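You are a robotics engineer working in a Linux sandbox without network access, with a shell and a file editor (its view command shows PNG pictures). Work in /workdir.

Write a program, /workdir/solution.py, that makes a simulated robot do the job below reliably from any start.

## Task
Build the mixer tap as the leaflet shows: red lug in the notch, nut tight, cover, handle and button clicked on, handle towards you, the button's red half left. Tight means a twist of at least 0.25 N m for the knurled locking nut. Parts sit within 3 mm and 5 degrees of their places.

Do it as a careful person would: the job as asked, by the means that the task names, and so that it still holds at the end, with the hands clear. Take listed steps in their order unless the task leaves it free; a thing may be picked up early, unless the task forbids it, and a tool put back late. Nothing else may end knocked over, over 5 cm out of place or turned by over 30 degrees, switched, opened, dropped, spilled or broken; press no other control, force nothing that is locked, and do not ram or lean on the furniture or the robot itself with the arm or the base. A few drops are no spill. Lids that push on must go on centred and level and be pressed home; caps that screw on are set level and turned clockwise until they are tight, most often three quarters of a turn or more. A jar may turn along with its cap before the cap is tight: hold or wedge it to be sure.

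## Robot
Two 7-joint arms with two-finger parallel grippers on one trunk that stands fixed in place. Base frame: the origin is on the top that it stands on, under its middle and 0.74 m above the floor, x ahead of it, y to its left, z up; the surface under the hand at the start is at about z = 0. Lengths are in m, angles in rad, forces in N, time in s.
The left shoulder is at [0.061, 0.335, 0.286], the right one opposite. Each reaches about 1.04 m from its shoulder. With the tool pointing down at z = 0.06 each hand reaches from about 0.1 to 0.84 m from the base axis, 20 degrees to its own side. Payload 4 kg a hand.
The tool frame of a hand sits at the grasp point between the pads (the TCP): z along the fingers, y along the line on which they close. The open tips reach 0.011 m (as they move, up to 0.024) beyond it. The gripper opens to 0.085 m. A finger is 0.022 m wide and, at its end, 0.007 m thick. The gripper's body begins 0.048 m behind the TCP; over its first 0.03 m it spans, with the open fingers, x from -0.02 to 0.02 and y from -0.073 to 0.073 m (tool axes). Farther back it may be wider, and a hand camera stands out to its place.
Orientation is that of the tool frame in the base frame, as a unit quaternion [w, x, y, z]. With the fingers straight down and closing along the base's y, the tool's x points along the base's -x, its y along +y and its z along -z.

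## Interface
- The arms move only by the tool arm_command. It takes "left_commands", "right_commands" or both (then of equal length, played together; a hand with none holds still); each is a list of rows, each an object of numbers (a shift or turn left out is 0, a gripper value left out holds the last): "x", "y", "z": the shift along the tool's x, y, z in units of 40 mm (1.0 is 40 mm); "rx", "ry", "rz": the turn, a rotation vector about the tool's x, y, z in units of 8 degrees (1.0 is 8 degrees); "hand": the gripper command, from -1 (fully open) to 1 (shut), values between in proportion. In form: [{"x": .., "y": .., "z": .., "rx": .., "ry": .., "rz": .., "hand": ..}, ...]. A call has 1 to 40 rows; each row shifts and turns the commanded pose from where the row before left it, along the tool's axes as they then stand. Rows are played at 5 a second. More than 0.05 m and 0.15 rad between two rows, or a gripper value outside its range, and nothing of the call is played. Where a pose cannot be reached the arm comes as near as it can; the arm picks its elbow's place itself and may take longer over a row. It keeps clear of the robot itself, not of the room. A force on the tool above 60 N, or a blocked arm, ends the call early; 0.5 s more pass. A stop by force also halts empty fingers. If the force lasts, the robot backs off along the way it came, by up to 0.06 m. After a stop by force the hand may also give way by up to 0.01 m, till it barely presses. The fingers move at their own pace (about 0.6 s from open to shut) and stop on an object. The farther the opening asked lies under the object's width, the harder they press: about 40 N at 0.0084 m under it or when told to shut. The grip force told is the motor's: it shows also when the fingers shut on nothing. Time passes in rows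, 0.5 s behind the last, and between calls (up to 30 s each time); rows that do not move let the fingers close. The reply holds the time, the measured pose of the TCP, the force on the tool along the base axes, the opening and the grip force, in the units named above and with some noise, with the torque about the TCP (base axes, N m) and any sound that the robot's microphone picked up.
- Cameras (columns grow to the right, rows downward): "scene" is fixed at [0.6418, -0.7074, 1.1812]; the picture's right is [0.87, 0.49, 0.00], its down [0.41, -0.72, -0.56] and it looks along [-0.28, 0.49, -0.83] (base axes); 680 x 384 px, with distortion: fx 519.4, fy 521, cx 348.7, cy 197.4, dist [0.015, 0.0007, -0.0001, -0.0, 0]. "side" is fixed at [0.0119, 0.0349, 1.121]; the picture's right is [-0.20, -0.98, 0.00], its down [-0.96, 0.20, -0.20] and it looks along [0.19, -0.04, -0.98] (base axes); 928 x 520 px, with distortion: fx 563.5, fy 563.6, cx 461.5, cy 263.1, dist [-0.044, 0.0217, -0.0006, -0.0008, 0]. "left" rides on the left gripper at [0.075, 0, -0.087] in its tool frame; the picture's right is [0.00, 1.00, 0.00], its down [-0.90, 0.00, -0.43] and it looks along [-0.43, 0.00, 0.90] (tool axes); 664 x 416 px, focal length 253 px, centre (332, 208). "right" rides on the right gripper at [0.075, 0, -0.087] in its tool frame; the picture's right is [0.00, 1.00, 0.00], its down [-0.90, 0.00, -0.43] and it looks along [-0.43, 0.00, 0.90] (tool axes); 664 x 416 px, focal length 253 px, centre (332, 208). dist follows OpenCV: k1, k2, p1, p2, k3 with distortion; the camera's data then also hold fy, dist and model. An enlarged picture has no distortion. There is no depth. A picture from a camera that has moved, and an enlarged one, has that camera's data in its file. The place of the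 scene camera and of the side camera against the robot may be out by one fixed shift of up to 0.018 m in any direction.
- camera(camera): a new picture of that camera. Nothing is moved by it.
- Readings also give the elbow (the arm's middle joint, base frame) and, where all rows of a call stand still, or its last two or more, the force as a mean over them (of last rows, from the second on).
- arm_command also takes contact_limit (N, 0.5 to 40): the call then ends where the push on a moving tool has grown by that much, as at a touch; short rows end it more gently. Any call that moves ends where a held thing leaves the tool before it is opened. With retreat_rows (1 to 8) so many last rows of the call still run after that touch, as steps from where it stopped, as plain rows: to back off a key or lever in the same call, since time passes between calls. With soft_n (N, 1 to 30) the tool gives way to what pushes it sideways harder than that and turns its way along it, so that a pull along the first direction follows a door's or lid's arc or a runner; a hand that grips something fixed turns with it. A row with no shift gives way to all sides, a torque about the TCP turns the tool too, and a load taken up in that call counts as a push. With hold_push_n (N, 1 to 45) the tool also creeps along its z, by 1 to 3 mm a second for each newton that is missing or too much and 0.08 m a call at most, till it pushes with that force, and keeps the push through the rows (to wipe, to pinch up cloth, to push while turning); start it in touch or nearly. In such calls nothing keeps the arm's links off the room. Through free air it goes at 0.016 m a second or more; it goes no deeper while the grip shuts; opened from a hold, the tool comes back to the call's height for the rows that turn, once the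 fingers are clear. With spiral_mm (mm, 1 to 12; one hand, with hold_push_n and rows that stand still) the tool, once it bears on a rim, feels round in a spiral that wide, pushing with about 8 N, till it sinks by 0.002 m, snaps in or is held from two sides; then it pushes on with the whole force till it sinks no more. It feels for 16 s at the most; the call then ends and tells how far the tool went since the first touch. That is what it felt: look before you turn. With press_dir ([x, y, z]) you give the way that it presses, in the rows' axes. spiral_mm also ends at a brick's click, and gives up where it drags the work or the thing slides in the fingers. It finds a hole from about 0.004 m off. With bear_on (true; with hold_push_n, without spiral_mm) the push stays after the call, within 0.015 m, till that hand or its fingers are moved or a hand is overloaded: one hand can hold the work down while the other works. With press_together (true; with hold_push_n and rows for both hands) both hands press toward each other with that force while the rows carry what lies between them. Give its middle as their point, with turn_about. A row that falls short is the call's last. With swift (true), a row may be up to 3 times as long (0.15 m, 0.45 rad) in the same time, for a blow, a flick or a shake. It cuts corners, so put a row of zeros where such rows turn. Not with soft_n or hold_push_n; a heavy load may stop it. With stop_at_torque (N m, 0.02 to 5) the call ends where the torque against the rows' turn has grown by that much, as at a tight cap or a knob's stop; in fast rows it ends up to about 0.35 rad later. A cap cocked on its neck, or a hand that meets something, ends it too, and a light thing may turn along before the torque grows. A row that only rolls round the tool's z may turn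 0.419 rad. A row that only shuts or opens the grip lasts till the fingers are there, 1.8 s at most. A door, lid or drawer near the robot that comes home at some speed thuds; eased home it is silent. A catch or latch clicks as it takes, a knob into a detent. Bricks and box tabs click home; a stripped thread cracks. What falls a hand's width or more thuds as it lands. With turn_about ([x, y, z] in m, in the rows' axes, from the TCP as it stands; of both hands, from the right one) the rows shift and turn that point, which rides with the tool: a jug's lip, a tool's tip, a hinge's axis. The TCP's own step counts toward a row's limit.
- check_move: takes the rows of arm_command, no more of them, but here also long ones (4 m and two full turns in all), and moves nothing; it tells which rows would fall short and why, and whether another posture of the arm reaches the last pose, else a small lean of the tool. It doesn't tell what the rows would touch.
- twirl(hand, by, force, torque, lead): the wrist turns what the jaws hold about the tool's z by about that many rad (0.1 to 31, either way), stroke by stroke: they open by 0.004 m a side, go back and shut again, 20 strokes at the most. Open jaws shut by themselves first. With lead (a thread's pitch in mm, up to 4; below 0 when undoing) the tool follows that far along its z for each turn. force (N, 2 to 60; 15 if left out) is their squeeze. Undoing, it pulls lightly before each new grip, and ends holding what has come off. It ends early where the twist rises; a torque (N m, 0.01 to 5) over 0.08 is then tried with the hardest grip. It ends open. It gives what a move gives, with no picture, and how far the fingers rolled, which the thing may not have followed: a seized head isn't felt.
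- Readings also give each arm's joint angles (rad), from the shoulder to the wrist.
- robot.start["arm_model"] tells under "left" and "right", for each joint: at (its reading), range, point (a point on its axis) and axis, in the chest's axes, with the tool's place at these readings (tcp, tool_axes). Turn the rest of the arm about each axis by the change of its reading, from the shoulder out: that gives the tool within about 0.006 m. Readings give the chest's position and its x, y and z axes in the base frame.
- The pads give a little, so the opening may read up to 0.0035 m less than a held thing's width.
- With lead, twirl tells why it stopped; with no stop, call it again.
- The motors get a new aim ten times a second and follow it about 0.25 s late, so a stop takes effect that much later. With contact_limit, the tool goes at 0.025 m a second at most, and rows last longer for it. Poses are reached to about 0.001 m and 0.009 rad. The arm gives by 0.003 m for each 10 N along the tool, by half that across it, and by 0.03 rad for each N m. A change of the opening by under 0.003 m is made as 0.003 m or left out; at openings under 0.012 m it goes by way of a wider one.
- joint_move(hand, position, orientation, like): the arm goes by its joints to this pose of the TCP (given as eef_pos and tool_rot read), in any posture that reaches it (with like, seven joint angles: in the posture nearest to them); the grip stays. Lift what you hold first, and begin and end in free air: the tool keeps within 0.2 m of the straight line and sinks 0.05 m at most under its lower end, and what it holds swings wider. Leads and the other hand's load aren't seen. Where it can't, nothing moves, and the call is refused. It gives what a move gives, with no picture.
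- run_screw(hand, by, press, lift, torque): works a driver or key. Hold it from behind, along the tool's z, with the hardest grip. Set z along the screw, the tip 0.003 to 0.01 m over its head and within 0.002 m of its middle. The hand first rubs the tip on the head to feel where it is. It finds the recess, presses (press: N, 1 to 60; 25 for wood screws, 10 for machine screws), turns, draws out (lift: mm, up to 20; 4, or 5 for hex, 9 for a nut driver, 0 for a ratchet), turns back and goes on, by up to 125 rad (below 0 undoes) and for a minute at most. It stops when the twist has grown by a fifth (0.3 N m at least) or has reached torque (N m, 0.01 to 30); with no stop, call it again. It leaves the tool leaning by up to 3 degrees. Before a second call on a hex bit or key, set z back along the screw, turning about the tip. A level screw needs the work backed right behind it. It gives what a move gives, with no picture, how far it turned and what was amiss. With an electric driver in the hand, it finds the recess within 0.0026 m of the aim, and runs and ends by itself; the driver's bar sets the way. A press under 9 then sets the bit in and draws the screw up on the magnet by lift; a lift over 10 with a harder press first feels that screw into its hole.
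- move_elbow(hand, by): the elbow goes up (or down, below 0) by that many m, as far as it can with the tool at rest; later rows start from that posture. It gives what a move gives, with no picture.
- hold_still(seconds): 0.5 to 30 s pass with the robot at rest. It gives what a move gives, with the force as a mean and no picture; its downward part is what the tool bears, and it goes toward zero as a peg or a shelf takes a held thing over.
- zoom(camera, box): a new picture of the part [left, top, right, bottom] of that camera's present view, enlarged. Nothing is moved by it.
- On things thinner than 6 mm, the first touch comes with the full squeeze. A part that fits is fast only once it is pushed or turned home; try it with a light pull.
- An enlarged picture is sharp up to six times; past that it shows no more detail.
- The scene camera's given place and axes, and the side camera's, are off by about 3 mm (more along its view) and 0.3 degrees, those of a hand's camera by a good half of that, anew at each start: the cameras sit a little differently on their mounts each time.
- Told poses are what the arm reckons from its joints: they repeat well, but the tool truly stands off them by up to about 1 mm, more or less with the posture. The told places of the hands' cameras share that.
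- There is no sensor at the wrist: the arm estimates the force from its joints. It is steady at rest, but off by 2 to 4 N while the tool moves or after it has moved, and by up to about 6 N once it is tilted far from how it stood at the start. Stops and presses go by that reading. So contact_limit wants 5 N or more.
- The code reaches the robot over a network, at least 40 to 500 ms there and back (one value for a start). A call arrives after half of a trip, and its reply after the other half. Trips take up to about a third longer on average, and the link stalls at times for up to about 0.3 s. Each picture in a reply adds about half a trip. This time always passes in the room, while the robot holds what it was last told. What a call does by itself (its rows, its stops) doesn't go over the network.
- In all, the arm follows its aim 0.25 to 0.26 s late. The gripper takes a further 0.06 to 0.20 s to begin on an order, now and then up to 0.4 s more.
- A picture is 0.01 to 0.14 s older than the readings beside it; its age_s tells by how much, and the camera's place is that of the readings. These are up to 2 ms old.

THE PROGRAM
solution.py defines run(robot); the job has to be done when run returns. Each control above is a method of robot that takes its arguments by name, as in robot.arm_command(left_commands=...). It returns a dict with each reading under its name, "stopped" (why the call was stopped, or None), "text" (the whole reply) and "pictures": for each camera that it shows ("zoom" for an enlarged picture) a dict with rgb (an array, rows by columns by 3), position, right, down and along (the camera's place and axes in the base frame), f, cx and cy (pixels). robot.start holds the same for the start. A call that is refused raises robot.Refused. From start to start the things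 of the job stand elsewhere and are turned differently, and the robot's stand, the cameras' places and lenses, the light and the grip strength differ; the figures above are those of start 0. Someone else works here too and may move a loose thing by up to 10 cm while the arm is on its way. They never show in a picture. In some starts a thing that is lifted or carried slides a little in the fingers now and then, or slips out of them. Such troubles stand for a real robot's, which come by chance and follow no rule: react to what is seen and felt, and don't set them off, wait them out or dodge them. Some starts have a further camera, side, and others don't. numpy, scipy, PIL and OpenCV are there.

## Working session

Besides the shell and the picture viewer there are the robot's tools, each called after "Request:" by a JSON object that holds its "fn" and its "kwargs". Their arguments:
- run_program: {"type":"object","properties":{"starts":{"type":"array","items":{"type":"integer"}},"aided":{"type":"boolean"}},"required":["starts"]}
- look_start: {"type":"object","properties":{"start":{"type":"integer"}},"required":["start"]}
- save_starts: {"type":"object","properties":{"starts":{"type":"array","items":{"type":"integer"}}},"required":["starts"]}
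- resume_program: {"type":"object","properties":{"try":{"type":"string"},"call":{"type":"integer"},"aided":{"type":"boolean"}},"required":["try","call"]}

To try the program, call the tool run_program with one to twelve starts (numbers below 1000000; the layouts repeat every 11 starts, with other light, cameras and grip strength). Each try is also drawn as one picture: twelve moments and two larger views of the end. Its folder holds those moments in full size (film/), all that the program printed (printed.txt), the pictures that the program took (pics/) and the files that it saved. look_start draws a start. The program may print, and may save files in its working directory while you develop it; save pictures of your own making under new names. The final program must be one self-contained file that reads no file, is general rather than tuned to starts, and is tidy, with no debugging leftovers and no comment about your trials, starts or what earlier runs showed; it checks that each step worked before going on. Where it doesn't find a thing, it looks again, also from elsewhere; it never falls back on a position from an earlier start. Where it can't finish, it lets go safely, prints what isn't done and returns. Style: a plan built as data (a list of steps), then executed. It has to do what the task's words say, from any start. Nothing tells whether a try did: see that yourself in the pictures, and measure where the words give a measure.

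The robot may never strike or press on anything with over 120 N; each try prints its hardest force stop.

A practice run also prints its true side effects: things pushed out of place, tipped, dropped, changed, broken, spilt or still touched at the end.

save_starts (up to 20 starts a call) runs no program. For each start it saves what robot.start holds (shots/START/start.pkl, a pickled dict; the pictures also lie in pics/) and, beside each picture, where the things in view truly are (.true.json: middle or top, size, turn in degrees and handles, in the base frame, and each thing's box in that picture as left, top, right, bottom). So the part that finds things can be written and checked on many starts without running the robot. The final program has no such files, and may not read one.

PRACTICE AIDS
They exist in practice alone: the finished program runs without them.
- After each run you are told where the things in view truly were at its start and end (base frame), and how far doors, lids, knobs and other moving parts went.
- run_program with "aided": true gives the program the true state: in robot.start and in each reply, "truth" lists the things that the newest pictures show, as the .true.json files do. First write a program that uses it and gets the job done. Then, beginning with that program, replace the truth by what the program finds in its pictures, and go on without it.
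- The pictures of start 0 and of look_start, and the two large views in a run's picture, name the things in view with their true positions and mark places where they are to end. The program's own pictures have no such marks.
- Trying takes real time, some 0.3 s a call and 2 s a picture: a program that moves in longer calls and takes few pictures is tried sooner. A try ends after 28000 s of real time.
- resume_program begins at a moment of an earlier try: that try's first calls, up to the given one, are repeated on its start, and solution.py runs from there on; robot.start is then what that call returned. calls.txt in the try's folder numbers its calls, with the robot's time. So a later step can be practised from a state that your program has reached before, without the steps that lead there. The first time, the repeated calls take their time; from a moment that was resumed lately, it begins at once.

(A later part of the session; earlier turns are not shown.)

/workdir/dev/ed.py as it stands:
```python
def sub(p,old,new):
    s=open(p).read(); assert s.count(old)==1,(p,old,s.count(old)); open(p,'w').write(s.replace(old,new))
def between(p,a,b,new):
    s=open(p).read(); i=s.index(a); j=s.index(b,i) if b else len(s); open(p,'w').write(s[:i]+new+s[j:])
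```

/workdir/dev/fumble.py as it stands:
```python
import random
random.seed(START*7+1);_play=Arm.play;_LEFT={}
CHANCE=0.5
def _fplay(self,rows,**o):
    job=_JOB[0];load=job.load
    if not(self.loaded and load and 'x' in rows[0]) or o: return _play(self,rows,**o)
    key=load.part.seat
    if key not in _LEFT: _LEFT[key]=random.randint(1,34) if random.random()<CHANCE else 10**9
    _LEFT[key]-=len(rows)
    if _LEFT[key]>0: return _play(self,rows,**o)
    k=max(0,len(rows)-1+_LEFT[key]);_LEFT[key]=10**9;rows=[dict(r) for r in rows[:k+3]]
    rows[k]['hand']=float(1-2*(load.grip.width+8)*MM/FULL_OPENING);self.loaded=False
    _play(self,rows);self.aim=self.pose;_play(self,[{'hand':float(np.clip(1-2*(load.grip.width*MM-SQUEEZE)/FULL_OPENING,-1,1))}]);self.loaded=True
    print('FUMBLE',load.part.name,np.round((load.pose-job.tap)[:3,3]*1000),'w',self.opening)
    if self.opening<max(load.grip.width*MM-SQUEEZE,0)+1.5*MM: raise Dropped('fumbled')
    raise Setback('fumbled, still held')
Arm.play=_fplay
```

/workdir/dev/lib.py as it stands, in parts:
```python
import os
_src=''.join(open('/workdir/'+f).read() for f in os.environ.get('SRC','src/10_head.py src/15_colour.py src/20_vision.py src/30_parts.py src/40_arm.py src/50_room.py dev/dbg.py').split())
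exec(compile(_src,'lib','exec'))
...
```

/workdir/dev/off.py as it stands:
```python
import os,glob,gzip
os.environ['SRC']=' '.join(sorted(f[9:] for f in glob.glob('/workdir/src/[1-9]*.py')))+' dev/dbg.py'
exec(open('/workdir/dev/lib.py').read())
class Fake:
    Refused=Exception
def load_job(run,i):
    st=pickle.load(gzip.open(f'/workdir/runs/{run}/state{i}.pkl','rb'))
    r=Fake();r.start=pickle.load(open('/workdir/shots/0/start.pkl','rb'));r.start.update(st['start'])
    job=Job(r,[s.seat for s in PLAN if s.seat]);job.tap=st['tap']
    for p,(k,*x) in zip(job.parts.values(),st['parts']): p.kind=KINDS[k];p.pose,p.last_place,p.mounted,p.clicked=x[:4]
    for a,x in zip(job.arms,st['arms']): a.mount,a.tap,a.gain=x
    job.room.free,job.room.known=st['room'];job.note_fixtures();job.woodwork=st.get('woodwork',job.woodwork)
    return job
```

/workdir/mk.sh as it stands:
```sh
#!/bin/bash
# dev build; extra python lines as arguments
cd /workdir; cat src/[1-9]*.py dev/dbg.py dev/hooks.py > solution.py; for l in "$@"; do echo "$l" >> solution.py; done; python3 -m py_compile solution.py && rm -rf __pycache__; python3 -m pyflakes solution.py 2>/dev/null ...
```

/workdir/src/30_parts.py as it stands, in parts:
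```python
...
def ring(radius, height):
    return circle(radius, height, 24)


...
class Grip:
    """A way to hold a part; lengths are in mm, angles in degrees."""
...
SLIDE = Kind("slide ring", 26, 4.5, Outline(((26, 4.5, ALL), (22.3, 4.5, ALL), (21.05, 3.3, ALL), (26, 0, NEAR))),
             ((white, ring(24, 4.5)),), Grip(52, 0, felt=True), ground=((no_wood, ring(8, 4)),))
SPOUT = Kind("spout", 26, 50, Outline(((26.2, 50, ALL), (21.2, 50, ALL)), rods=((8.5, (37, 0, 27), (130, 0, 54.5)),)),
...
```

```bash
cd /workdir && cat src/70_scout.py src/75_seeker.py src/35_fallen.py | head -c 29900
```

```text
# ---------------------------------------------------------------- knowing where things are

STATIONS = (((0.25, -0.14), 180), ((0.25, -0.14), 0), ((0.27, 0.26), 180), ((0.27, 0.26), 0))
MORE_STATIONS = (((0.2, 0.45), 0), ((0.12, 0.17), 0), ((0.12, -0.17), 0), ((0.25, -0.45), 0), ((0.25, 0.05), 90),
                 ((0.25, 0.05), -90), ((0.42, 0.45), 180), ((0.42, -0.35), 180), ((0.38, 0.05), 180),
                 ((0.0, 0.17), 90), ((0.0, -0.17), -90), ((0.1, 0.55), -90), ((0.1, -0.55), 90))
STATION_HEIGHT = 0.36


@dataclass(frozen=True, eq=False)
class Seat:
    """Where a part goes: the heights of its underside (mm) as it meets the tap and when home, and its turn."""
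    kind: Kind
    meets: float
    home: float
    turn: float = 0
    press: float = 45       # the opening of the fingers when their tips press it down

    def on(self, tap):
        return raised(tap @ turned(self.turn * DEG), self.home * MM)


@dataclass(eq=False)
class Part:
    seat: Seat
    kind: Kind
    pose: np.ndarray = None         # None while it is held or lost
    last_place: np.ndarray = None
    mounted: bool = False
    clicked: bool = False
    covered: bool = False           # by the parts above it
    askew: bool = False             # it lies in none of the ways that KINDS describes
    misfits: int = 0

    @property
    def name(self):
        return self.kind.name

    def lose(self, place):
        self.pose, self.last_place, self.mounted, self.askew = None, place, False, False

    def pillars(self):
        if self.pose is None:
            return np.zeros((0, 8))
        ends = carried(self.pose, [(0, 0, 0), (0, 0, self.kind.height * MM)])
        radius = self.kind.radius * MM + np.linalg.norm(np.diff(ends[:, :2], axis=0)) / 2
        return np.vstack([pillar(ends.mean(0), radius, *np.sort(ends[:, 2])),
                          pillars_of(carried_balls(self.pose, self.kind.limb_balls))])


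class Scout(Mover):
    """Finds the tap and the parts."""

    def __init__(self, robot, seats):
        super().__init__(robot)
        self.parts, self.tap = {seat: Part(seat, seat.kind) for seat in seats}, None
        self.woodwork, self.brackets = [], []

    def loose(self):
        return [part for part in self.parts.values() if not part.mounted]

    def things(self, but=None, stack=True):
        """The tap's body and the parts; without the stack, only the limbs of what is mounted."""
        body = [pillar(self.tap[:3, 3], BODY.radius * MM, 0, BODY.height * MM)] if stack and self.tap is not None else []
        return np.vstack(body + [part.pillars()[int(part.mounted and not stack):]
                                 for part in self.parts.values() if part is not but])

    def pillars(self, but=None, stack=True):
        return np.vstack([self.frame_parts, *self.woodwork, *self.brackets, self.things(but, stack)])

    def stack_height(self):
        return max([BODY.height] + [part.seat.home + part.kind.height for part in self.parts.values() if part.mounted]) * MM

    def look_down(self, place, yaw):
        """A view from above at a station, by whichever arm gets there best."""
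        dx, dy, turn = grid((0, -0.04, 0.04), (0, -0.04, 0.04), np.array([0, -15, 15, -40, 40]) * DEG)
        poses = hands_down(np.column_stack([place[0] + dx, place[1] + dy, np.full(len(dx), STATION_HEIGHT)]),
                           yaw * DEG + turn)[:, None]
        arm = self.take(route for arm in self.arms for route in routes(
            arm, poses, hand_balls(FULL_OPENING), self.frame_parts, self.room, 10 * np.hypot(dx, dy) + 2 * np.abs(turn))).arm
        if arm.opening < FULL_OPENING - 5 * MM:
            arm.set_opening(FULL_OPENING)
        wide = arm.picture()
        self.room.add(wide)
        return View.from_above([wide] + arm.tiles())

    def scour(self, stations):
        """Yields the view from each station that can be reached, once the loose parts that show have been noted."""
        found = [Sighting(part.kind, part.pose, 0.55, part.pose[:3, 3] + UP) for part in self.loose() if part.pose is not None]
        for station in stations:
            try:
                view = self.look_down(*station)
            except Setback:
                continue
            names = [part.name for part in self.loose()] + [BODY.name] * (self.tap is None)
            found += [each for each in sightings(view, names) if not self.through_tap(each)]
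            self.note(agreed(found, names), view)
            yield view

    def through_tap(self, sighting):
        return (self.tap is not None and sighting.kind is not BODY
                and sighting.miss(carried(self.tap, bar((0, 0, 0.06), (0, 0, 0.12)))) < 15 * MM)

    def note(self, seen, view):
        unseen = self.loose()
        for sighting in seen:
            if sighting.kind is BODY:
                self.tap = self.facing_robot(sighting.pose, view)
                continue
            part = min((part for part in unseen if part.name == sighting.kind.name),
                       key=lambda part: 0.04 if part.pose is None else apart(part.pose, sighting.pose)[0])
            part.askew &= sighting.pose is part.pose
            part.kind, part.pose = sighting.kind, sighting.pose
            unseen.remove(part)

    @staticmethod
    def facing_robot(pose, view):
        """The tap's frame, its x square to the block's long side and towards the robot: the side of the notch."""
        guesses = [pose @ turned(angle * DEG) for angle in range(0, 180, 2)]
        block, _ = refine([view], BLOCK, scan(view, BLOCK, guesses, 5 * MM), (2 * MM, 2 * MM, MM, 1e-4, 1e-4, 0.05))
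        towards = np.arctan2(-pose[1, 3], -pose[0, 3])
        angle = towards + wrapped(heading(block) - towards, np.pi)
        return frame(pose[:3, 3] * [1, 1, 0], spin(2, angle))

    def survey(self):
        missing = [BODY.name]
        for count, _ in enumerate(self.scour(STATIONS + MORE_STATIONS), 1):
            missing = [part.name for part in self.loose() if part.pose is None] + [BODY.name] * (self.tap is None)
            self.note_fixtures()
            if count >= len(STATIONS) and not missing:
                return
        raise Missing("not found: " + ", ".join(missing))

    def note_fixtures(self):
        """The rest under the thin rings, the tap's block, and the brackets that hold it."""
        self.woodwork = [pillar(part.pose[:3, 3], 3 * MM, 0, height, heading(part.pose), (0.042, width))
                         for part in self.loose() if part.kind.rise == REST_HEIGHT
                         for height, width in ((0.012, 0.013), (0.006, 0.018))]
        if self.tap is not None:
            self.woodwork.append(pillar(self.tap[:3, 3], 3 * MM, 0, 0.03, heading(self.tap), (0.052, 0.072)))
            self.brackets = [pillar(place, 3 * MM, 0, 0.005, heading(self.tap), (0.009, 0.009))
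                             for place in carried(self.tap, [(0, -0.085, 0), (0, 0.085, 0)])]
        self.room.leave_out(self.pillars())

    def measure_body(self):
        for arm in self.arms:
            self.calibrate(arm)
        self.tap[:3, 3] = np.mean([arm.tap[:3, 3] for arm in self.arms], axis=0)

    def calibrate(self, arm):
        """Looks at the body's rim from several sides, to learn how the camera sits and where the arm finds the tap."""
        tour = ((0, CARRY_HEIGHT), (0, 0.15), (55, 0.2), (110, 0.15), (110, 0.25))
        poses = np.array([[hands_down(self.tap[:3, 3] + UP * height, yaw + turn * DEG) for turn, height in tour]
                          for yaw in YAWS])
        route = self.take(routes(arm, poses, hand_balls(FULL_OPENING), self.pillars(), self.room))
        arm.mount, body, cameras, rims, blocks = np.zeros(6), self.tap, [], [], []
        for pose in route.poses:
            arm.move(pose)
            view = arm.zoom(carried(body, BODY.top)[0], 0.036)
            body, quality = sighted(view, BODY, body, 10 * MM)
            if quality > 0.35:
                cameras.append(view.pose)
                rims.append(np.linalg.solve(view.pose, body @ np.append(BODY.top, 1))[:3])
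        if len(rims) < 4:
            raise Setback("the rim of the tap body isn't clear to see")
        rims, cameras = np.array(rims), np.array(cameras)

        def misfit(guess):
            errors = (carried(cameras @ twist(guess[:6]), rims[:, None])[:, 0] - guess[6:]) / (0.002 * rims[:, 2:])
            return np.hstack([errors.ravel(), guess[:3] / (2 * MM), guess[3:6] / 0.003, (guess[8] - BODY.top[2]) / MM])

        fit = least_squares(misfit, np.append(np.zeros(6), self.tap[:3, 3] + BODY.top), x_scale=MM, loss="soft_l1")
        arm.mount, arm.tap = fit.x[:6], frame(fit.x[6:] - BODY.top, self.tap[:3, :3])

    def look_closely(self, arm, part):
        """Renews the part's pose from a close picture; tells whether it lies as it was thought to."""
        before, lay = part.pose, part.kind
        view = arm.zoom(carried(before, lay.top)[0], 0.1 if lay.limb else (lay.radius + 22) * MM)
        flat = before @ np.linalg.inv(lay.stance)
        best = max((lying(view, kind, flat @ kind.stance, 14 * MM) for kind in KINDS if kind.name == lay.name),
                   key=lambda each: each.score)
        if best.score < 0.3:
            part.lose(before[:3, 3])
            return False
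        part.kind, part.pose = best.kind, best.pose
        if not lay.marks and abs(wrapped(heading(best.pose) - heading(before))) > np.pi / 2:
            part.pose = part.pose @ turned(np.pi)
        distance, angle = apart(before, part.pose)
        return best.kind is lay and distance < 16 * MM and angle < 14 * DEG

    @staticmethod
    def still_there(arm, part):
        view = arm.zoom(carried(part.pose, part.kind.top)[0], (part.kind.radius + 22) * MM)
        return refine([view], part.kind.outline, part.pose, (MM, MM, MM, 0.01, 0.01, 0.01))[1] > 0.25

    def stand_over(self, tips, opening, bias=0.0, yaws=YAWS, aside=np.zeros(3)):
        """Sets a hand upright on the tap's axis, or aside from it, with its finger tips at this height."""
        choices = []
        for arm in self.arms:
            tools = hands_down(arm.tap[:3, 3] + aside + UP * (tips + tip_reach(opening)), yaws)
            choices += routes(arm, np.stack([at_least(tools, CARRY_HEIGHT), tools], axis=1), hand_balls(opening),
                              self.pillars(stack=False), self.room, bias + 0.5 * (arm is not self.worker))
        route = self.take(choices)
        route.arm.set_opening(opening)
        route.arm.move(raised(route.poses[1], 0.02))
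        route.arm.settle(route.poses[1])
        return route.arm

    def inspect(self, part, from_elsewhere=False):
        """Finds a part on the tap; returns by how much it stands above its seat (mm) and is turned from it (degrees)."""
        seat, arm = part.seat, self.worker
        stack = [each.seat.home + each.kind.height for each in self.parts.values() if each.mounted and part.covered]
        above = max(seat.home + seat.kind.height, BODY.height, *stack) * MM + 0.05
        travel = (seat.meets - seat.home) * MM
        self.rise(arm, above)
        if arm.opening < 50 * MM:
            arm.set_opening(FULL_OPENING)
        for view_number in range(3):
            if view_number or from_elsewhere:
                arm = self.stand_over(above, FULL_OPENING, 3 * (np.abs(wrapped(YAWS - heading(arm.aim))) < 1))
            expected = seat.on(arm.tap)
            view = arm.zoom(carried(raised(expected, 0.6 * travel), seat.kind.top)[0], 0.09 if seat.kind.limb else 0.05)
            pose, quality = (swivelled(view, seat.kind, expected) if part.covered
                             else seated(view, seat.kind, expected, travel + 8 * MM))
            if quality > seat.kind.sure:
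                part.kind, part.pose, part.mounted = seat.kind, pose, True
                twisted = wrapped(heading(pose) - heading(expected)) if seat.kind.marks else 0
                return (pose[2, 3] - expected[2, 3]) / MM, twisted / DEG
        part.lose(self.tap[:3, 3])
        raise Setback(f"the {part.name} isn't to be seen on the tap")


# ---------------------------------------------------------------- finding a part that was lost

MOST_LOOKS = 20


class Seeker(Scout):
    """Finds a part again that was moved or dropped, whichever way it lies now."""

    def find_again(self, part):
        place, tried = part.last_place[:2], []
        towards = np.arctan2(place[1], place[0]) / DEG
        others = sorted(STATIONS + MORE_STATIONS, key=lambda station: np.linalg.norm(station[0] - place))
        over_tap = np.linalg.norm(place - self.tap[:2, 3]) < 0.06
        on_tap = [self.tap[:3, 3] + UP * (self.stack_height() - 0.035)] * int(over_tap)
        for view in self.scour([(place, towards), (place, towards + 180), *others]):
            upright, part.pose = [] if part.pose is None else [part.pose[:3, 3] * [1, 1, 0]], None
            for spot in upright + self.odd_spots(view, part) + on_tap:
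                if len(tried) < MOST_LOOKS and all(np.linalg.norm(spot - other) > 0.7 * SPOT_REACH for other in tried):
                    tried.append(spot)
                    if self.examine(part, spot):
                        self.room.leave_out(self.pillars())
                        return
        raise Missing(f"not found: {part.name}")

    def odd_spots(self, view, part, count=2):
        """Places where a view from above shows edges and the part's colour, and nothing is known to stand."""
        small = view.shrunk(1 / 3)
        edged = cv2.dilate(np.linalg.norm(small.directions, axis=-1), np.ones((3, 3))) > 0.8
        pixels = np.argwhere(edged & (SOLIDS[part.name].colour(small.rgb) > 0.5))
        sights = balls([small.on_level(pixels[:, ::-1], height) for height in np.arange(0.003, 0.4, 0.012)], 0)
        known = np.vstack([self.frame_parts, *self.brackets, self.things(),
                           *(pillars_of(arm.all_balls(arm.joints)) for arm in self.arms)])
        new = (self.room.gaps(sights) > 0).all(0)
        new[new] = (gaps(sights[:, new], known) > 4 * MM).all(0)
        marked, spots = np.zeros(edged.shape), []
        marked[tuple(pixels[new].T)] = 0.15 / np.hypot(0.15, np.linalg.norm((sights[0, new, :3] - part.last_place)[:, :2], axis=1))
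        spread = np.hypot(part.kind.radius, part.kind.height / 2) / 3
        for _ in range(count):
            _, area, _, pixel = cv2.minMaxLoc(cv2.GaussianBlur(marked, (0, 0), spread) * 2 * np.pi * spread ** 2)
            if area > spread:
                spots.append(small.on_level(pixel, 0.02) * [1, 1, 0])
            cv2.circle(marked, pixel, int(1.5 * spread), 0, -1)
        return spots

    def look_round(self, spot, radius):
        """Close views of the spot from three sides."""
        height, yaw, turn, side = grid((0.1, 0.14, 0.19), YAWS, np.array([100, 60, 30]) * DEG, range(5))
        aside = np.vstack([(0, 0, 0), circle(0.05, count=4)])[side]
        poses = hands_down((spot + aside + UP * height[:, None])[:, None], yaw[:, None] + np.outer(turn, (0, 0, 1, 2)))
        poses[:, 0] = at_least(poses[:, 0], CARRY_HEIGHT)
        sights = balls(np.linspace(spot + UP * 0.05, (poses[:, 1:] @ CAMERA)[..., :3, 3], 12), 5 * MM)
        bias = 8 * height - 1.5 * turn + 0.5 * (side > 0) + (gaps(sights, self.things()) < 0).any(0).sum(-1)
        route = self.take(route for arm in self.arms for route in routes(
            arm, poses, hand_balls(FULL_OPENING), self.pillars(), self.room, bias + 0.3 * (arm is not self.worker)))
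        if route.arm.opening < FULL_OPENING - 5 * MM:
            route.arm.set_opening(FULL_OPENING)
        for pose in route.poses[1:]:
            route.arm.move(pose)
            yield route.arm.zoom(spot + UP * 0.02, radius)

    def examine(self, part, spot):
        """Tells whether the part lies on the spot or up to some 35 mm above it, and notes how."""
        kind = part.seat.kind
        try:
            views = list(self.look_round(spot, 0.105 if kind.limb else kind.radius * MM + 0.045))
        except Setback:
            return False
        tube = np.append(self.tap[:2, 3], [min(self.stack_height(), BODY.height * MM), 0.022])
        pose, quality = tumbled(views, kind, spot, spot[2] + np.arange(3) * 0.014, tube, self.things())
        if quality < 0.4:
            return False
        part.kind, part.pose, part.askew = kind, pose, True
        flat = frame(pose[:3, 3] * [1, 1, 0], spin(2, heading(pose)))
        usual = max((lying(view, lay, flat @ lay.stance, 3 * MM) for lay in KINDS if lay.name == kind.name for view in views),
                    key=lambda each: each.score)
        if usual.score > 0.3 and apart(usual.pose, pose)[0] < 4 * MM and usual.pose[:3, 2] @ pose[:3, 2] > np.cos(8 * DEG):
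            part.kind, part.pose, part.askew = usual.kind, usual.pose, False
        return True


# ---------------------------------------------------------------- parts that fell

@dataclass(frozen=True)
class Waist(Grip):
    """A grip from any side, with the pads on the part at the height of tips."""
    leans: tuple = tuple(range(0, 181, 5))
    depths: tuple = (4, 8)              # by which the tips reach past that spot

    def poses(self):
        """Tool poses in the part's frame, and how far each has the part from the pads' best spot, in mm."""
        turns, leans, aside, depth = grid(np.array(self.turns) * DEG, np.unique(np.outer(self.leans, (-1, 1))) * DEG,
                                          (-7, 0, 7), self.depths)
        shifts = np.column_stack([aside, np.full(len(aside), self.offset), depth - tip_reach(self.width * MM) / MM])
        tools = hands_down(np.array([self.ahead, 0, self.tips]) * MM, turns, leans)
        tools[:, :3, 3] += (tools[:, :3, :3] @ shifts[..., None])[..., 0] * MM
        return tools, np.hypot(aside, 8 - depth)


@dataclass(frozen=True)
class Solid:
    """How a part looks, and where it can be held, whichever way up it lies."""
    colour: object
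    outline: Outline
    waists: tuple
    reversible: bool = False

    @cached_property
    def skin(self):
        """Points on the faces of the round body."""
        corners = np.array(self.outline.profile) * MM
        faces = zip(corners, np.roll(corners, -1, axis=0))
        return np.vstack([circle(*point, 24) for start, end in faces if start[0] or end[0]
                          for point in np.linspace(start, end, int(np.linalg.norm(end - start) / (3.5 * MM)) + 2)[1:-1]])

    @cached_property
    def corners(self):
        return np.vstack([circle(*corner, 36) for corner in self.outline.profile] + list(self.outline.lines)) * MM

    def coloured(self, view, pose):
        """The share of the faces in sight that show the part's colour, or mirror the table's."""
        shown = self.skin[~self.outline.hides(self.skin, carried(np.linalg.inv(pose), view.eye)[0])]
        return painted(view, ((lambda c: np.minimum(self.colour(c) + table(c), 1), shown / MM),), pose)

    def landings(self, tools, hand):
        """For tool poses in the part's frame: the part's least tilted poses on the table that leave room for the hand."""
        slopes = np.arange(0, 181, 3)[:, None] * DEG
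        ups = np.cos(slopes) * UP + np.sin(slopes) * unit(-tools[:, None, :3, 2] * [1, 1, 0] + [1e-9, 0, 0])
        spheres = carried_balls(tools, hand)
        hand_low = (ups @ np.swapaxes(spheres[..., :3], 1, 2) - TABLE_MARGIN * hand[:, 3]).min(-1)
        part_low = (ups @ self.corners[::3].T).min(-1)
        first = np.arange(len(tools)), np.argmax(hand_low > part_low - 5 * MM, axis=1)
        rotations = Rotation.from_rotvec(unit(np.cross(ups[first], UP)) * slopes[first[1]]).as_matrix()
        return np.array([frame(-UP * low, rotation) for low, rotation in zip(np.minimum(hand_low, part_low)[first], rotations)])


def flat_ring(radius, height):
    return Outline.of_body((22.3, 0), (radius, 0), (radius, height), (22.3, height), (21.05, height - 1.2), (21.05, 1.2))


SOLIDS = {
    GASKET.name: Solid(black, flat_ring(28, 4),
                       (Waist(6.5, 2, leans=(0, 15, 30, 45), depths=(2, 5), offset=24.5, play=10, felt=True),), True),
    PLINTH.name: Solid(steel, Outline.of_body((22.3, 0), (29, 0), (29, 10.1), (26, 13), (21.1, 13), (21.1, 1.2)),
                       (Waist(58, 5),)),
    SLIDE.name: Solid(white, flat_ring(26, 4.5), (Waist(52, 2.5, depths=(2, 5), felt=True),), True),
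    SPOUT.name: Solid(steel, Outline.of_body((22.3, 0), (26.2, 0), (26.2, 50), (21.2, 50), (21.2, 1.2),
                                             rods=SPOUT.outline.rods), (Waist(52, 25),)),
    CARTRIDGE.name: Solid(lambda c: blue(c) + white(c) + red(c),
                          Outline.of_body((0, 0), (16.5, 0), (16.5, 40), (12, 40), (12, 55), (5.3, 55.8), (5.3, 72), (0, 72)),
                          (Waist(33, 24, leans=tuple(range(0, 136, 5))), Waist(24, 49, leans=tuple(range(0, 61, 5))))),
    NUT.name: Solid(yellow, Outline.of_body((21.7, 0), (24.8, 0), (24.8, 14), (23.8, 15), (13, 15), (13, 12), (21, 12)),
                    (Waist(49.6, 7),)),
    DOME.name: Solid(steel, Outline.of_body((26.9, 0), (28.8, 0), (28.8, 18), (26.5, 20.5), (13.4, 24.5), (13.4, 15.5),
                                            (25.5, 15.5), (25.5, 1.4)), (Waist(57.6, 8),)),
    HANDLE.name: Solid(steel, Outline.of_body((0, 0), (19.8, 0), (19.8, 20.5), (4, 22), (4, 27.5), (0, 27.5),
                                              lines=LEVER + mirrored((26, 7, 14.3), (87, 7, 27.6)) + rectangle(4.7, 4.7, 0)),
                       (Waist(40, 10),)),
    BUTTON.name: Solid(lambda c: black(c) + red(c) + blue(c),
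                       Outline.of_body((5.6, 0), (10, 0), (10, 9.5), (8.3, 11.5), (0, 11.5), (0, 8), (4.5, 8), (4.5, 1)),
                       (Waist(20, 4, felt=True),)),
}
SPOT_REACH = 28 * MM
LOOSE_FIT = (3 * MM, 3 * MM, 3 * MM, 0.15, 0.15, 0.15)
EVERY_WAY_UP = [frame(rotation=spin(2, turn) @ spin(1, slope)) for slope in np.arange(0, 181, 15) * DEG
                for turn in np.linspace(0, 2 * np.pi, max(1, round(24 * np.sin(slope))), endpoint=False)]


def vote(views, outline, guess, pivot, shifts, tube):
    """The guess, moved by the shift for which the views show most of its edges, and its score."""
    score = 0
    for view in views:
        _, pixels, normals, count = view.trace(outline, guess, tube)
        moves = view.project(pivot + shifts) - view.project(pivot)
        span = int(np.abs(moves).max()) + 2
        score = score + view.sample(view.agreement(pixels, normals, span), moves + span) - 0.15 * count
    return score.max(), frame(shifts.reshape(-1, 3)[score.argmax()]) @ guess


def rough_poses(views, solid, spot, levels, tube):
    """Poses of the round body near the spot, the likeliest first, with its lowest point near one of the levels."""
    hub = Outline.of_body(*solid.outline.profile)
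    step = np.linalg.norm(spot - views[0].eye) / views[0].f
    across = np.arange(-SPOT_REACH, SPOT_REACH, step)
    shifts = np.stack(np.meshgrid(across, across, np.arange(-5 * MM, 6 * MM, max(2 * step, 2 * MM))), axis=-1)
    votes = []
    for way_up, level in product(EVERY_WAY_UP, levels):
        centred = way_up @ frame(-solid.skin.mean(0))
        pivot = np.append(spot[:2], level + 2 * MM - carried(centred, solid.skin)[:, 2].min())
        if centred[2, 2] > -0.01 or not solid.reversible:
            votes.append(vote(views, hub, frame(pivot) @ centred, pivot, shifts.reshape(len(across), -1, 3), tube))
    distinct = []
    for _, pose in sorted(votes, key=lambda each: -each[0]):
        if all(pose[:3, 2] @ other[:3, 2] < 0.92 or apart(pose, other)[0] > 10 * step for other in distinct):
            distinct.append(pose)
            yield refine(views, hub, pose, LOOSE_FIT, tube)[0]


def tumbled(views, kind, spot, levels, tube, pillars):
    """Fits a part that lies any way up near the spot, above the table and outside the pillars."""
    solid, size = SOLIDS[kind.name], np.hypot(kind.radius, kind.height / 2) * MM
    coarse, finer = ([view.shrunk(min(1, pixels / size * np.linalg.norm(spot - view.eye) / view.f)) for view in views]
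                     for pixels in (26, 52))
    limb, best = replace(solid.outline, circles=solid.outline.circles[:1]), (0, None, 0)
    for pose in islice(rough_poses(coarse, solid, spot, levels, tube), 24 if kind.limb else 12):
        if kind.limb:
            pose = max((vote(coarse, limb, pose @ turned(angle), pose[:3, 3], np.zeros((1, 1, 3)), tube)
                        for angle in np.arange(0, 360, 3) * DEG), key=lambda each: each[0])[1]
        for scale in coarse, finer, views:
            pose, quality = refine(scale, solid.outline, pose, LOOSE_FIT, tube)
        traces = [view.trace(solid.outline, pose, tube) for view in views]
        met, count = quality * sum(len(trace[0]) for trace in traces), max(sum(trace[3] for trace in traces), 120)
        inside = gaps(balls(carried(pose, solid.skin), 0), pillars) < -2 * MM
        if (met - 0.2 * count > best[0] and inside.mean() < 0.25 and carried(pose, solid.corners)[:, 2].min() > -4 * MM
                and np.mean([solid.coloured(view, pose) for view in views]) > 0.45):
            best = (met - 0.2 * count, pose, met / count)
    return best[1:]
```

```bash
cd /workdir && cat dev/hooks.py | head -80; cat dev/neg1.py; cat dev/sum.sh; grep -h "seated.*slide" runs/0[3-5]*/log.txt | head -5
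```

```text
# ---- development hooks
import functools, os
_N=[0];_JOB=[None];_TRUTH={};_CALLS=[0]
import builtins
def _log(*a):
    with open('log.txt','a') as f: builtins.print(*a,file=f)
def print(*a): _log('!!',*a);builtins.print(*a,flush=True)
def _wrapfit(name):
    f=globals()[name]
    @functools.wraps(f)
    def g(view,kind,guess,*a,**k):
        r=f(view,kind,guess,*a,**k)
        if view.size[0]>1000: return r
        P,q=(r.pose,r.score) if isinstance(r,Sighting) else r
        _N[0]+=1;nm=f"f{_N[0]:03d}_{name}_{kind.name.split()[0]}"
        im=show(view,[(kind.outline,P)]);cv2.imwrite(nm+'.jpg',im,[1,90])
        job=_JOB[0];arm=min(job.arms,key=lambda a:np.linalg.norm((a.pose@CAMERA)[:3,3]-view.eye))
        pickle.dump(dict(rgb=np.clip(view.rgb,0,255).astype(np.uint8),pose=view.pose,f=view.f,centre=view.centre,kind=KINDS.index(kind),guess=guess,args=a,fit=P,q=q,tool=arm.pose,opening=arm.opening),open(nm+'.pkl','wb'))
        _log(f"    {nm} q {q:.2f} {ps(P)} | d {np.round((P[:3,3]-guess[:3,3])*1000,1)} {apart(P,guess)[1]/DEG:.1f}deg")
        return r
    globals()[name]=g
for _n in ('lying','sighted','gripped','seated','swivelled'): _wrapfit(_n)
class _Rb:
    def __init__(s,r): s._r=r
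    def __getattr__(s,k):
        f=getattr(s._r,k)
        if not callable(f) or k=='Refused': return f
        def g(**a):
            _CALLS[0]+=1
            try: r=f(**a)
            except s._r.Refused as e:
                _log('    REFUSED',k,e);raise
            if k=='check_move' and 'short' in r['text'] and len(list(a.values())[0])>1: _log('    CHECK',r['text'][:200])
            if k in('arm_command','joint_move','twirl','hold_still'):
                n=a.get('hand') or ('left' if 'left_commands' in a else 'right')
                ex=" ".join(l for l in r["text"].split("\n") if not l.startswith(("left_","right_","time_s","chest","left joints","right joints"))).strip().replace("the force on the tool changed by as much as was asked; the commanded pose now lies on the row's line, as far along as the tool got","TOUCH")
                o={x:y for x,y in a.items() if x not in('left_commands','right_commands','hand','position','orientation','like')}
                rows=a.get(n+'_commands',[]);hand=[round(x['hand'],2) for x in rows if 'hand' in x]
                if VERBOSE or r['stopped'] or 'sound' in ex or o:
                    _log(f"   #{_CALLS[0]} t{r['time_s']:.0f} {n[0]} {k[:5]}{len(rows)} {o or ''}{hand or ''} p{np.round(np.array(r[n+'_eef_pos'])*1000,1)} F{np.round(r[n+'_force'],1)} w{r[n+'_gripper_width']*1000:.1f} {ex[:300]}")
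            return r
        return g
VERBOSE=True
def _wrapm(cls,name,post=None):
    f=getattr(cls,name)
    @functools.wraps(f)
    def g(self,*a,**k):
        r=f(self,*a,**k)
        post(self,r,*a)
        return r
    setattr(cls,name,g)
def _desc(T):
    z=T[:3,2];return f"yaw {heading(T)/DEG:.0f} lean {np.arccos(-z[2])/DEG:.0f}"
_wrapm(Mover,'take',lambda s,r,*a:_log(f"  take {r.arm.name} cost {r.cost:.2f} {_desc(r.poses[-1])} swivel {r.joints[0][2]:.2f}"))
_wrapm(Scout,'calibrate',lambda s,r,arm:_log('  calib',arm.name,np.round(arm.mount*1000,1),ps(arm.tap)))
_wrapm(Job,'lower',lambda s,r,*a:_log(f'  lower to {a[1]:.1f} -> {r:.1f}'))
_wrapm(Scout,'survey',lambda s,r,*a:_log('  search:',ps(s.tap),'\n'+'\n'.join(f"      {p.kind.name} {p.kind.rise} {ps(p.pose) if p.pose is not None else None}" for p in s.loose())))
def _still(arm,part):
    view = arm.zoom(carried(part.pose, part.kind.top)[0], (part.kind.radius + 22) * MM)
    ol=SOLIDS[part.name].outline if part.askew else part.kind.outline
    P,q=refine([view], ol, part.pose, (MM, MM, MM, 0.01, 0.01, 0.01))
    _N[0]+=1;nm=f"f{_N[0]:03d}_still_{part.name.split()[0]}";cv2.imwrite(nm+'.jpg',show(view,[(ol,P)]),[1,85])
    _log(f"    {nm} q {q:.2f} d {np.round((P[:3,3]-part.pose[:3,3])*1000,1)}");return q>0.25
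Scout.still_there=staticmethod(_still)
_achieve=achieve
_wrapm(Scout,'inspect',lambda s,r,p,*a:_log(f'  inspect {p.name} {r[0]:.1f} mm {r[1]:.1f} deg'))
_wrapm(Handler,'carry',lambda s,r,*a:_log(f'  carried, tcp z {s.load.arm.aim[2,3]:.3f} {_desc(r.poses[-1])}'))
_tumbled=tumbled
def tumbled(views,kind,spot,levels,tube,pillars):
    t0=time.time();P,q=_tumbled(views,kind,spot,levels,tube,pillars);_N[0]+=1;nm=f"f{_N[0]:03d}_tumbled_{kind.name.split()[0]}"
    cv2.imwrite(nm+'.jpg',np.hstack([show(v,[] if P is None else [(SOLIDS[kind.name].outline,P,tube)])[:,100:-100] for v in views]),[1,85])
    pickle.dump(dict(views=[(np.clip(v.rgb,0,255).astype(np.uint8),v.pose,v.f,v.centre) for v in views],args=(KINDS.index(kind),spot,levels,tube,pillars),fit=P,q=q),open(nm+'.pkl','wb'))
    _log(f"    {nm} q {q:.2f} spot {np.round(spot*1000)} "+('' if P is None else f"xyz {np.round(P[:3,3]*1000)} tilt {tilt(P)/DEG:.0f}")+f" {time.time()-t0:.0f}s");return P,q
_wrapm(Seeker,'odd_spots',lambda s,r,v,p:(_log('  odd spots',np.round(np.reshape(r,(-1,3))[:,:2]*1000).tolist()),cv2.imwrite(f'mosaic{_CALLS[0]}.jpg',show(v,[]))))
_wrapm(Seeker,'examine',lambda s,r,p,spot:_log('  examine',r,'askew' if p.askew else ''))
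_set_down=Handler.set_down
def _sd(self,*a):
    l=self.load;_log(f"  set down at tilt {tilt(SOLIDS[l.part.name].landings(np.linalg.inv(l.held)[None],hand_balls(l.grip.opening))[0])/DEG:.0f} from {tilt(l.pose)/DEG:.0f}");_set_down(self,*a)
Handler.set_down=_sd
exec(open('/workdir/dev/off.py').read())
seats=[s.seat for s in PLAN if s.seat];seats=[s for i,s in enumerate(seats) if s not in seats[:i]]
rows=[]
for run in sorted(glob.glob('/workdir/runs/046_start*')+glob.glob('/workdir/runs/05[45]_start*')):
    last={}
    for f in sorted(glob.glob(run+'/f*_seated_*.pkl')):
        d=pickle.load(open(f,'rb'));k=KINDS[d['kind']]
        i=min((i for i,s in enumerate(seats) if s.kind.name==k.name),key=lambda i:abs(seats[i].home*MM-d['guess'][2,3]))
        last[i]=(f,d)
    for i,(f,d) in last.items():
        v=View(d['rgb'].astype(np.float32),d['pose'],d['f'],d['centre']);tap=d['guess']@np.linalg.inv(seats[i].on(np.eye(4)))
        for j,lab in((i,'pos'),(i+1,'neg')):
            if j>=len(seats): continue
            s=seats[j];e=s.on(tap)
            P,q=seated(v,s.kind,e,(s.meets-s.home+8)*MM)
            tube=np.append(e[:2,3],[0.118,0.0205])
            pts=s.kind.paints[0][1];vis=v.passes(carried(P,pts*MM),tube) if s.kind not in(CARTRIDGE,HANDLE,BUTTON) else np.ones(len(pts),bool)
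            col=painted(v,((s.kind.paints[0][0],pts[vis]),),P) if vis.any() else -1
            rows.append((j,lab,q,(P[2,3]-e[2,3])/MM,tilt(P)/DEG,col,f[14:]))
pickle.dump(rows,open('/workdir/my/neg.pkl','wb'))
for j,s in enumerate(seats):
    p=np.array([r[2:6] for r in rows if r[0]==j and r[1]=='pos'])
    print(j,s.kind.name,'pos n',len(p),'q',np.round(np.sort(p[:,0])[[0,1,2,len(p)//2]],2),'ex',np.round(np.sort(p[:,1])[[0,1,-2,-1]],1),'tilt',np.round(np.sort(p[:,2])[-3:],1),'col',np.round(np.sort(p[:,3])[[0,1,2,len(p)//2]],2))
    for r in sorted([r for r in rows if r[0]==j and r[1]=='neg'],key=lambda r:-r[2])[:4]: print('      neg',np.round(r[2:6],2),r[6])
#!/bin/bash
# short view of a run's log
for r in "$@"; do echo "##### $r"; grep -v "^   #\|^      \|^  take\|^    f0.._sighted" $r/log.txt | cut -c1-150 | awk '/^    f/{printf "%s:%s ", $1,$3; next} {print}' ; done
    f037_seated_slide q 0.78 xyz [255.93 200.37  47.8 ] head -179.8 z [ 0.2 -0.2] | d [0.1 0.2 0.1] 0.2deg
    f049_seated_slide q 0.81 xyz [256.3  199.55 103.24] head -179.5 z [-1.5 -0.4] | d [ 0.5 -0.6  1.1] 1.6deg
    f027_seated_slide q 0.84 xyz [205.25 -48.77  47.88] head -179.5 z [ 0.  -0.1] | d [0.2 0.7 0.8] 0.5deg
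    f038_seated_slide q 0.87 xyz [203.9  -49.26 102.56] head 178.5 z [-1.1 -0.4] | d [-1.1  0.2  1. ] 1.9deg
    f024_seated_slide q 0.76 xyz [255.19   0.09  47.36] head -179.4 z [-0.  -0.1] | d [ 0.5 -0.1  0.2] 0.4deg
```

```bash
cd /workdir && grep -H "seated_slide" runs/0[3-5]*/log.txt | awk '{print $4, $0}' | sort -n | cut -c1-170 | head -50
```

```text
0.51 runs/055_start7/log.txt:    f054_seated_slide q 0.51 xyz [178.97 103.21  99.77] head 133.9 z [-7.8 -0.1] | d [-0.9  0.8 -1.6] 7.9deg
0.69 runs/054_start1/log.txt:    f056_seated_slide q 0.69 xyz [205.34 -49.32  47.63] head -179.8 z [ 0.2 -0.1] | d [-0.1  0.5  0.4] 0.3deg
0.70 runs/046_start52/log.txt:    f029_seated_slide q 0.70 xyz [254.5  -97.56  47.35] head 179.5 z [-0.1 -0.1] | d [0.  0.7 0.1] 0.5deg
0.71 runs/046_start51/log.txt:    f027_seated_slide q 0.71 xyz [179.96 102.65  47.83] head 134.5 z [-0.2  0.1] | d [-0.2  0.4  1.1] 0.4deg
0.71 runs/055_start7/log.txt:    f045_seated_slide q 0.71 xyz [179.79 102.74  46.83] head 134.7 z [0.2 0. ] | d [-0.1  0.3 -0. ] 0.3deg
0.72 runs/031_start25/log.txt:    f035_seated_slide q 0.72 xyz [254.73 -99.15 103.45] head -179.6 z [-0.6 -0.2] | d [-0.4  0.3  1.8] 0.7deg
0.73 runs/046_start54/log.txt:    f025_seated_slide q 0.73 xyz [256.59 200.43  48.33] head 179.3 z [-0.1 -0.1] | d [0.8 0.3 1. ] 0.6deg
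0.74 runs/054_start4/log.txt:    f052_seated_slide q 0.74 xyz [205.32 -49.37 102.62] head 179.7 z [-1.5 -0.1] | d [0.1 0.2 1. ] 1.5deg
0.75 runs/033_start37/log.txt:    f024_seated_slide q 0.75 xyz [205.78 -51.67  47.05] head -179.9 z [-0.1 -0. ] | d [ 0.4 -0.6 -0.1] 0.2deg
0.75 runs/046_start54/log.txt:    f038_seated_slide q 0.75 xyz [255.7  200.31 103.22] head 179.9 z [-1.4 -0.3] | d [-0.1  0.2  1.4] 1.5deg
0.75 runs/046_start57/log.txt:    f038_seated_slide q 0.75 xyz [254.65   1.42 102.62] head 179.8 z [-1.1 -0.3] | d [-0.3  0.8  1.3] 1.2deg
0.75 runs/055_start9/log.txt:    f055_seated_slide q 0.75 xyz [254.   -99.6   47.17] head -179.4 z [ 0.3 -0. ] | d [-0.5  0.1  0.6] 0.4deg
0.76 runs/031_start24/log.txt:    f024_seated_slide q 0.76 xyz [255.19   0.09  47.36] head -179.4 z [-0.  -0.1] | d [ 0.5 -0.1  0.2] 0.4deg
0.76 runs/031_start25/log.txt:    f024_seated_slide q 0.76 xyz [254.69 -99.49  47.48] head 179.9 z [0.2 0.1] | d [-0.5 -0.1  0.3] 0.3deg
0.77 runs/033_start36/log.txt:    f034_seated_slide q 0.77 xyz [255.66 -99.71 102.44] head -179.7 z [-0.8 -0.2] | d [0.3 0.3 1.1] 0.8deg
0.77 runs/046_start50/log.txt:    f028_seated_slide q 0.77 xyz [256.06 -49.15  47.33] head -179.7 z [-0.  0.] | d [0.5 0.7 0.3] 0.1deg
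0.77 runs/046_start55/log.txt:    f037_seated_slide q 0.77 xyz [ 255.48 -100.23  102.48] head 179.7 z [-1.3  0. ] | d [0.  0.1 1. ] 1.3deg
0.77 runs/054_start3/log.txt:    f032_seated_slide q 0.77 xyz [ 254.25 -100.78   47.22] head -179.5 z [ 0.1 -0.1] | d [ 0.  -0.1  0.2] 0.3deg
0.77 runs/054_start5/log.txt:    f034_seated_slide q 0.77 xyz [253.97   0.33  47.8 ] head 179.7 z [ 0.1 -0.1] | d [-0.4  0.3  0.7] 0.3deg
0.78 runs/031_start21/log.txt:    f037_seated_slide q 0.78 xyz [255.93 200.37  47.8 ] head -179.8 z [ 0.2 -0.2] | d [0.1 0.2 0.1] 0.2deg
0.78 runs/033_start36/log.txt:    f024_seated_slide q 0.78 xyz [254.78 -99.64  47.07] head -179.6 z [0.3 0.1] | d [-0.6  0.4  0.3] 0.4deg
0.78 runs/046_start53/log.txt:    f025_seated_slide q 0.78 xyz [ 255.75 -100.18   47.34] head 179.8 z [-0.  -0.1] | d [0.2 0.1 0.4] 0.2deg
0.78 runs/046_start57/log.txt:    f025_seated_slide q 0.78 xyz [254.88   0.54  47.13] head -180.0 z [ 0.  -0.1] | d [-0.  -0.   0.3] 0.1deg
0.78 runs/055_start14/log.txt:    f101_seated_slide q 0.78 xyz [255.   -99.96  47.8 ] head 179.7 z [ 0.1 -0. ] | d [0.7 0.1 0.5] 0.4deg
0.79 runs/033_start33/log.txt:    f025_seated_slide q 0.79 xyz [ 255.02 -100.12   47.73] head -179.7 z [-0.1 -0.1] | d [0.1 0.4 1. ] 0.4deg
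0.79 runs/046_start51/log.txt:    f038_seated_slide q 0.79 xyz [180.56 101.95 102.91] head 134.6 z [-0.8  0.6] | d [ 0.4 -0.3  1.7] 1.0deg
0.79 runs/046_start52/log.txt:    f041_seated_slide q 0.79 xyz [254.68 -99.51 102.87] head 178.0 z [-1.6 -0.2] | d [-0.4  1.2  1. ] 2.6deg
0.79 runs/046_start55/log.txt:    f025_seated_slide q 0.79 xyz [ 254.75 -100.74   47.7 ] head -179.9 z [-0.2  0. ] | d [ 0.9 -0.3  0.3] 0.2deg
0.79 runs/046_start56/log.txt:    f039_seated_slide q 0.79 xyz [204.42 -49.12 102.15] head -179.9 z [-1.2  0.1] | d [-0.   0.5  0.9] 1.2deg
0.79 runs/054_start4/log.txt:    f031_seated_slide q 0.79 xyz [205.45 -49.41  47.17] head 179.8 z [0.1 0. ] | d [0.2 0.2 0. ] 0.2deg
0.79 runs/055_start11/log.txt:    f031_seated_slide q 0.79 xyz [255.33 -99.78  47.79] head 179.8 z [-0.1 -0.1] | d [-0.3  0.3  1.1] 0.4deg
0.79 runs/055_start13/log.txt:    f041_seated_slide q 0.79 xyz [254.94   0.43  47.43] head -179.6 z [ 0.1 -0. ] | d [-0.2  0.3  0.1] 0.5deg
0.80 runs/054_start1/log.txt:    f067_seated_slide q 0.80 xyz [205.8  -49.75 103.84] head 179.6 z [-0.6  0.3] | d [0.4 0.1 2.1] 0.8deg
0.81 runs/031_start21/log.txt:    f049_seated_slide q 0.81 xyz [256.3  199.55 103.24] head -179.5 z [-1.5 -0.4] | d [ 0.5 -0.6  1.1] 1.6deg
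0.81 runs/033_start38/log.txt:    f024_seated_slide q 0.81 xyz [254.48  -1.1   47.43] head 179.4 z [ 0.1 -0.2] | d [-0.1 -0.5  0.2] 0.5deg
0.81 runs/033_start38/log.txt:    f035_seated_slide q 0.81 xyz [255.07  -0.46 103.21] head -179.8 z [-1.3  0. ] | d [0.5 0.2 1.5] 1.3deg
0.81 runs/054_start2/log.txt:    f048_seated_slide q 0.81 xyz [255.32  -0.14  47.21] head -179.3 z [-0.1 -0.1] | d [0.7 0.2 0.3] 0.5deg
0.81 runs/054_start6/log.txt:    f079_seated_slide q 0.81 xyz [253.81 -49.23 102.15] head -179.8 z [-1.1 -0. ] | d [-0.7  0.1  1. ] 1.1deg
0.82 runs/055_start11/log.txt:    f042_seated_slide q 0.82 xyz [ 255.33 -100.41  102.76] head -179.6 z [-1.3 -0.4] | d [-0.3 -0.3  1.6] 1.4deg
0.82 runs/055_start13/log.txt:    f058_seated_slide q 0.82 xyz [255.4    0.97 103.14] head 179.9 z [-1.4 -0.3] | d [0.3 0.8 1.3] 1.4deg
0.83 runs/046_start53/log.txt:    f037_seated_slide q 0.83 xyz [ 255.57 -100.3   101.87] head 179.9 z [-1.2  0.1] | d [-0.  -0.1  0.4] 1.2deg
0.84 runs/031_start23/log.txt:    f027_seated_slide q 0.84 xyz [205.25 -48.77  47.88] head -179.5 z [ 0.  -0.1] | d [0.2 0.7 0.8] 0.5deg
0.84 runs/046_start50/log.txt:    f041_seated_slide q 0.84 xyz [254.94 -50.05 101.84] head 179.9 z [-1.5 -0. ] | d [-0.6 -0.2  0.3] 1.6deg
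0.84 runs/046_start56/log.txt:    f026_seated_slide q 0.84 xyz [204.53 -48.79  47.42] head 179.0 z [ 0.  -0.1] | d [0.1 0.8 0.7] 0.8deg
0.84 runs/055_start9/log.txt:    f082_seated_slide q 0.84 xyz [254.3  -99.56 102.39] head -179.4 z [-1.  -0.3] | d [-0.2  0.1  1.3] 1.1deg
0.85 runs/054_start3/log.txt:    f042_seated_slide q 0.85 xyz [ 254.01 -100.59  102.43] head -179.9 z [-0.9 -0.2] | d [-0.2  0.1  0.9] 1.0deg
0.86 runs/031_start24/log.txt:    f036_seated_slide q 0.86 xyz [254.67   0.29 102.37] head -179.4 z [-1.1  0.2] | d [-0.   0.1  0.7] 1.2deg
0.86 runs/033_start37/log.txt:    f034_seated_slide q 0.86 xyz [204.88 -51.28 102.78] head 179.5 z [-1.1 -0.3] | d [-0.5 -0.2  1.1] 1.2deg
0.86 runs/033_start39/log.txt:    f026_seated_slide q 0.86 xyz [254.57 -49.41  47.2 ] head -179.4 z [0. 0.] | d [-0.7  0.4  0.2] 0.4deg
0.86 runs/033_start39/log.txt:    f037_seated_slide q 0.86 xyz [255.45 -50.42 102.56] head -179.8 z [-1.4  0.2] | d [ 0.1 -0.6  1.1] 1.5deg
```

```bash
cd /workdir && python3 - <<'E'
import sys;sys.path.insert(0,'dev')
from ed import *
sub('src/30_parts.py',"Grip(52, 0, felt=True), ground=((no_wood, ring(8, 4)),))","Grip(52, 0, felt=True), ground=((no_wood, ring(8, 4)),), sure=0.62)")
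E
./mk.sh "$(cat dev/fumble.py)"; tail -30 solution.py | head -12; sed -n 80,130p dev/hooks.py
```

```text
_run=run;_ST=[None];_T0=time.time()
RESUME=None;STOP=None;TWEAK=lambda job:None
def run(robot):
    if RESUME:
        import gzip;_ST[0]=pickle.load(gzip.open(f'/workdir/{RESUME[0]}/state{RESUME[1]}.pkl','rb'));robot.start.update(_ST[0]['start'])
    _run(_Rb(robot))
START=int(os.getcwd().rsplit('start',1)[-1]) if 'start' in os.getcwd() else 0
LAYOUT={0:'033_start33',1:'031_start23',2:'031_start24',3:'033_start36',4:'033_start37',5:'033_start38',6:'033_start39',7:'027_start7',8:'027_start8',9:'027_start9',10:'031_start21'}
def quick_survey(job):
    import gzip;st=pickle.load(gzip.open(f'/workdir/runs/{LAYOUT[START%11]}/state1.pkl','rb'));job.tap=st['tap']
    for p,(k,*r) in zip(job.parts.values(),st['parts']): p.kind=KINDS[k];p.pose,p.last_place,p.mounted,p.clicked=r
    job.room.free,job.room.known=st['room'];job.note_fixtures()
Handler.set_down=_sd
def _state(job):
    return dict(woodwork=job.woodwork,brackets=job.brackets,tap=job.tap,parts=[(KINDS.index(p.kind),p.pose,p.last_place,p.mounted,p.clicked) for p in job.parts.values()],
        arms=[(a.mount,a.tap,a.gain) for a in job.arms],worker=job.arms.index(job.worker),room=(job.room.free,job.room.known),start={k:job.robot.start[k] for k in('arm_model','pictures')})
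def achieve(job,step):
    _JOB[0]=job;i=PLAN.index(step)
    if RESUME and i<RESUME[1]: return True
    if RESUME and i==RESUME[1]:
        st=_ST[0];job.tap=st['tap'];job.worker=job.arms[st['worker']]
        for p,(k,*r) in zip(job.parts.values(),st['parts']): p.kind=KINDS[k];p.pose,p.last_place,p.mounted,p.clicked=r
        for a,x in zip(job.arms,st['arms']): a.mount,a.tap,a.gain=x
        job.room.free,job.room.known=st['room'];job.note_fixtures();job.woodwork=st.get('woodwork',job.woodwork)
    if RESUME and i==RESUME[1]: TWEAK(job)
    import gzip;pickle.dump(_state(job),gzip.open(f'state{i}.pkl','wb',1))
    _log(f"=== {i} {step.goal} (call {_CALLS[0]}, t {job.arms[0].readings['time_s']:.0f}, real {time.time()-_T0:.0f})")
    if STOP is not None and i>=STOP: return True
    return _achieve(job,step)
_run=run;_ST=[None];_T0=time.time()
RESUME=None;STOP=None;TWEAK=lambda job:None
def run(robot):
    if RESUME:
        import gzip;_ST[0]=pickle.load(gzip.open(f'/workdir/{RESUME[0]}/state{RESUME[1]}.pkl','rb'));robot.start.update(_ST[0]['start'])
    _run(_Rb(robot))
START=int(os.getcwd().rsplit('start',1)[-1]) if 'start' in os.getcwd() else 0
LAYOUT={0:'033_start33',1:'031_start23',2:'031_start24',3:'033_start36',4:'033_start37',5:'033_start38',6:'033_start39',7:'027_start7',8:'027_start8',9:'027_start9',10:'031_start21'}
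def quick_survey(job):
    import gzip;st=pickle.load(gzip.open(f'/workdir/runs/{LAYOUT[START%11]}/state1.pkl','rb'));job.tap=st['tap']
    for p,(k,*r) in zip(job.parts.values(),st['parts']): p.kind=KINDS[k];p.pose,p.last_place,p.mounted,p.clicked=r
    job.room.free,job.room.known=st['room'];job.note_fixtures()
def quick(): PLAN[0]=Step('quick',quick_survey)
```

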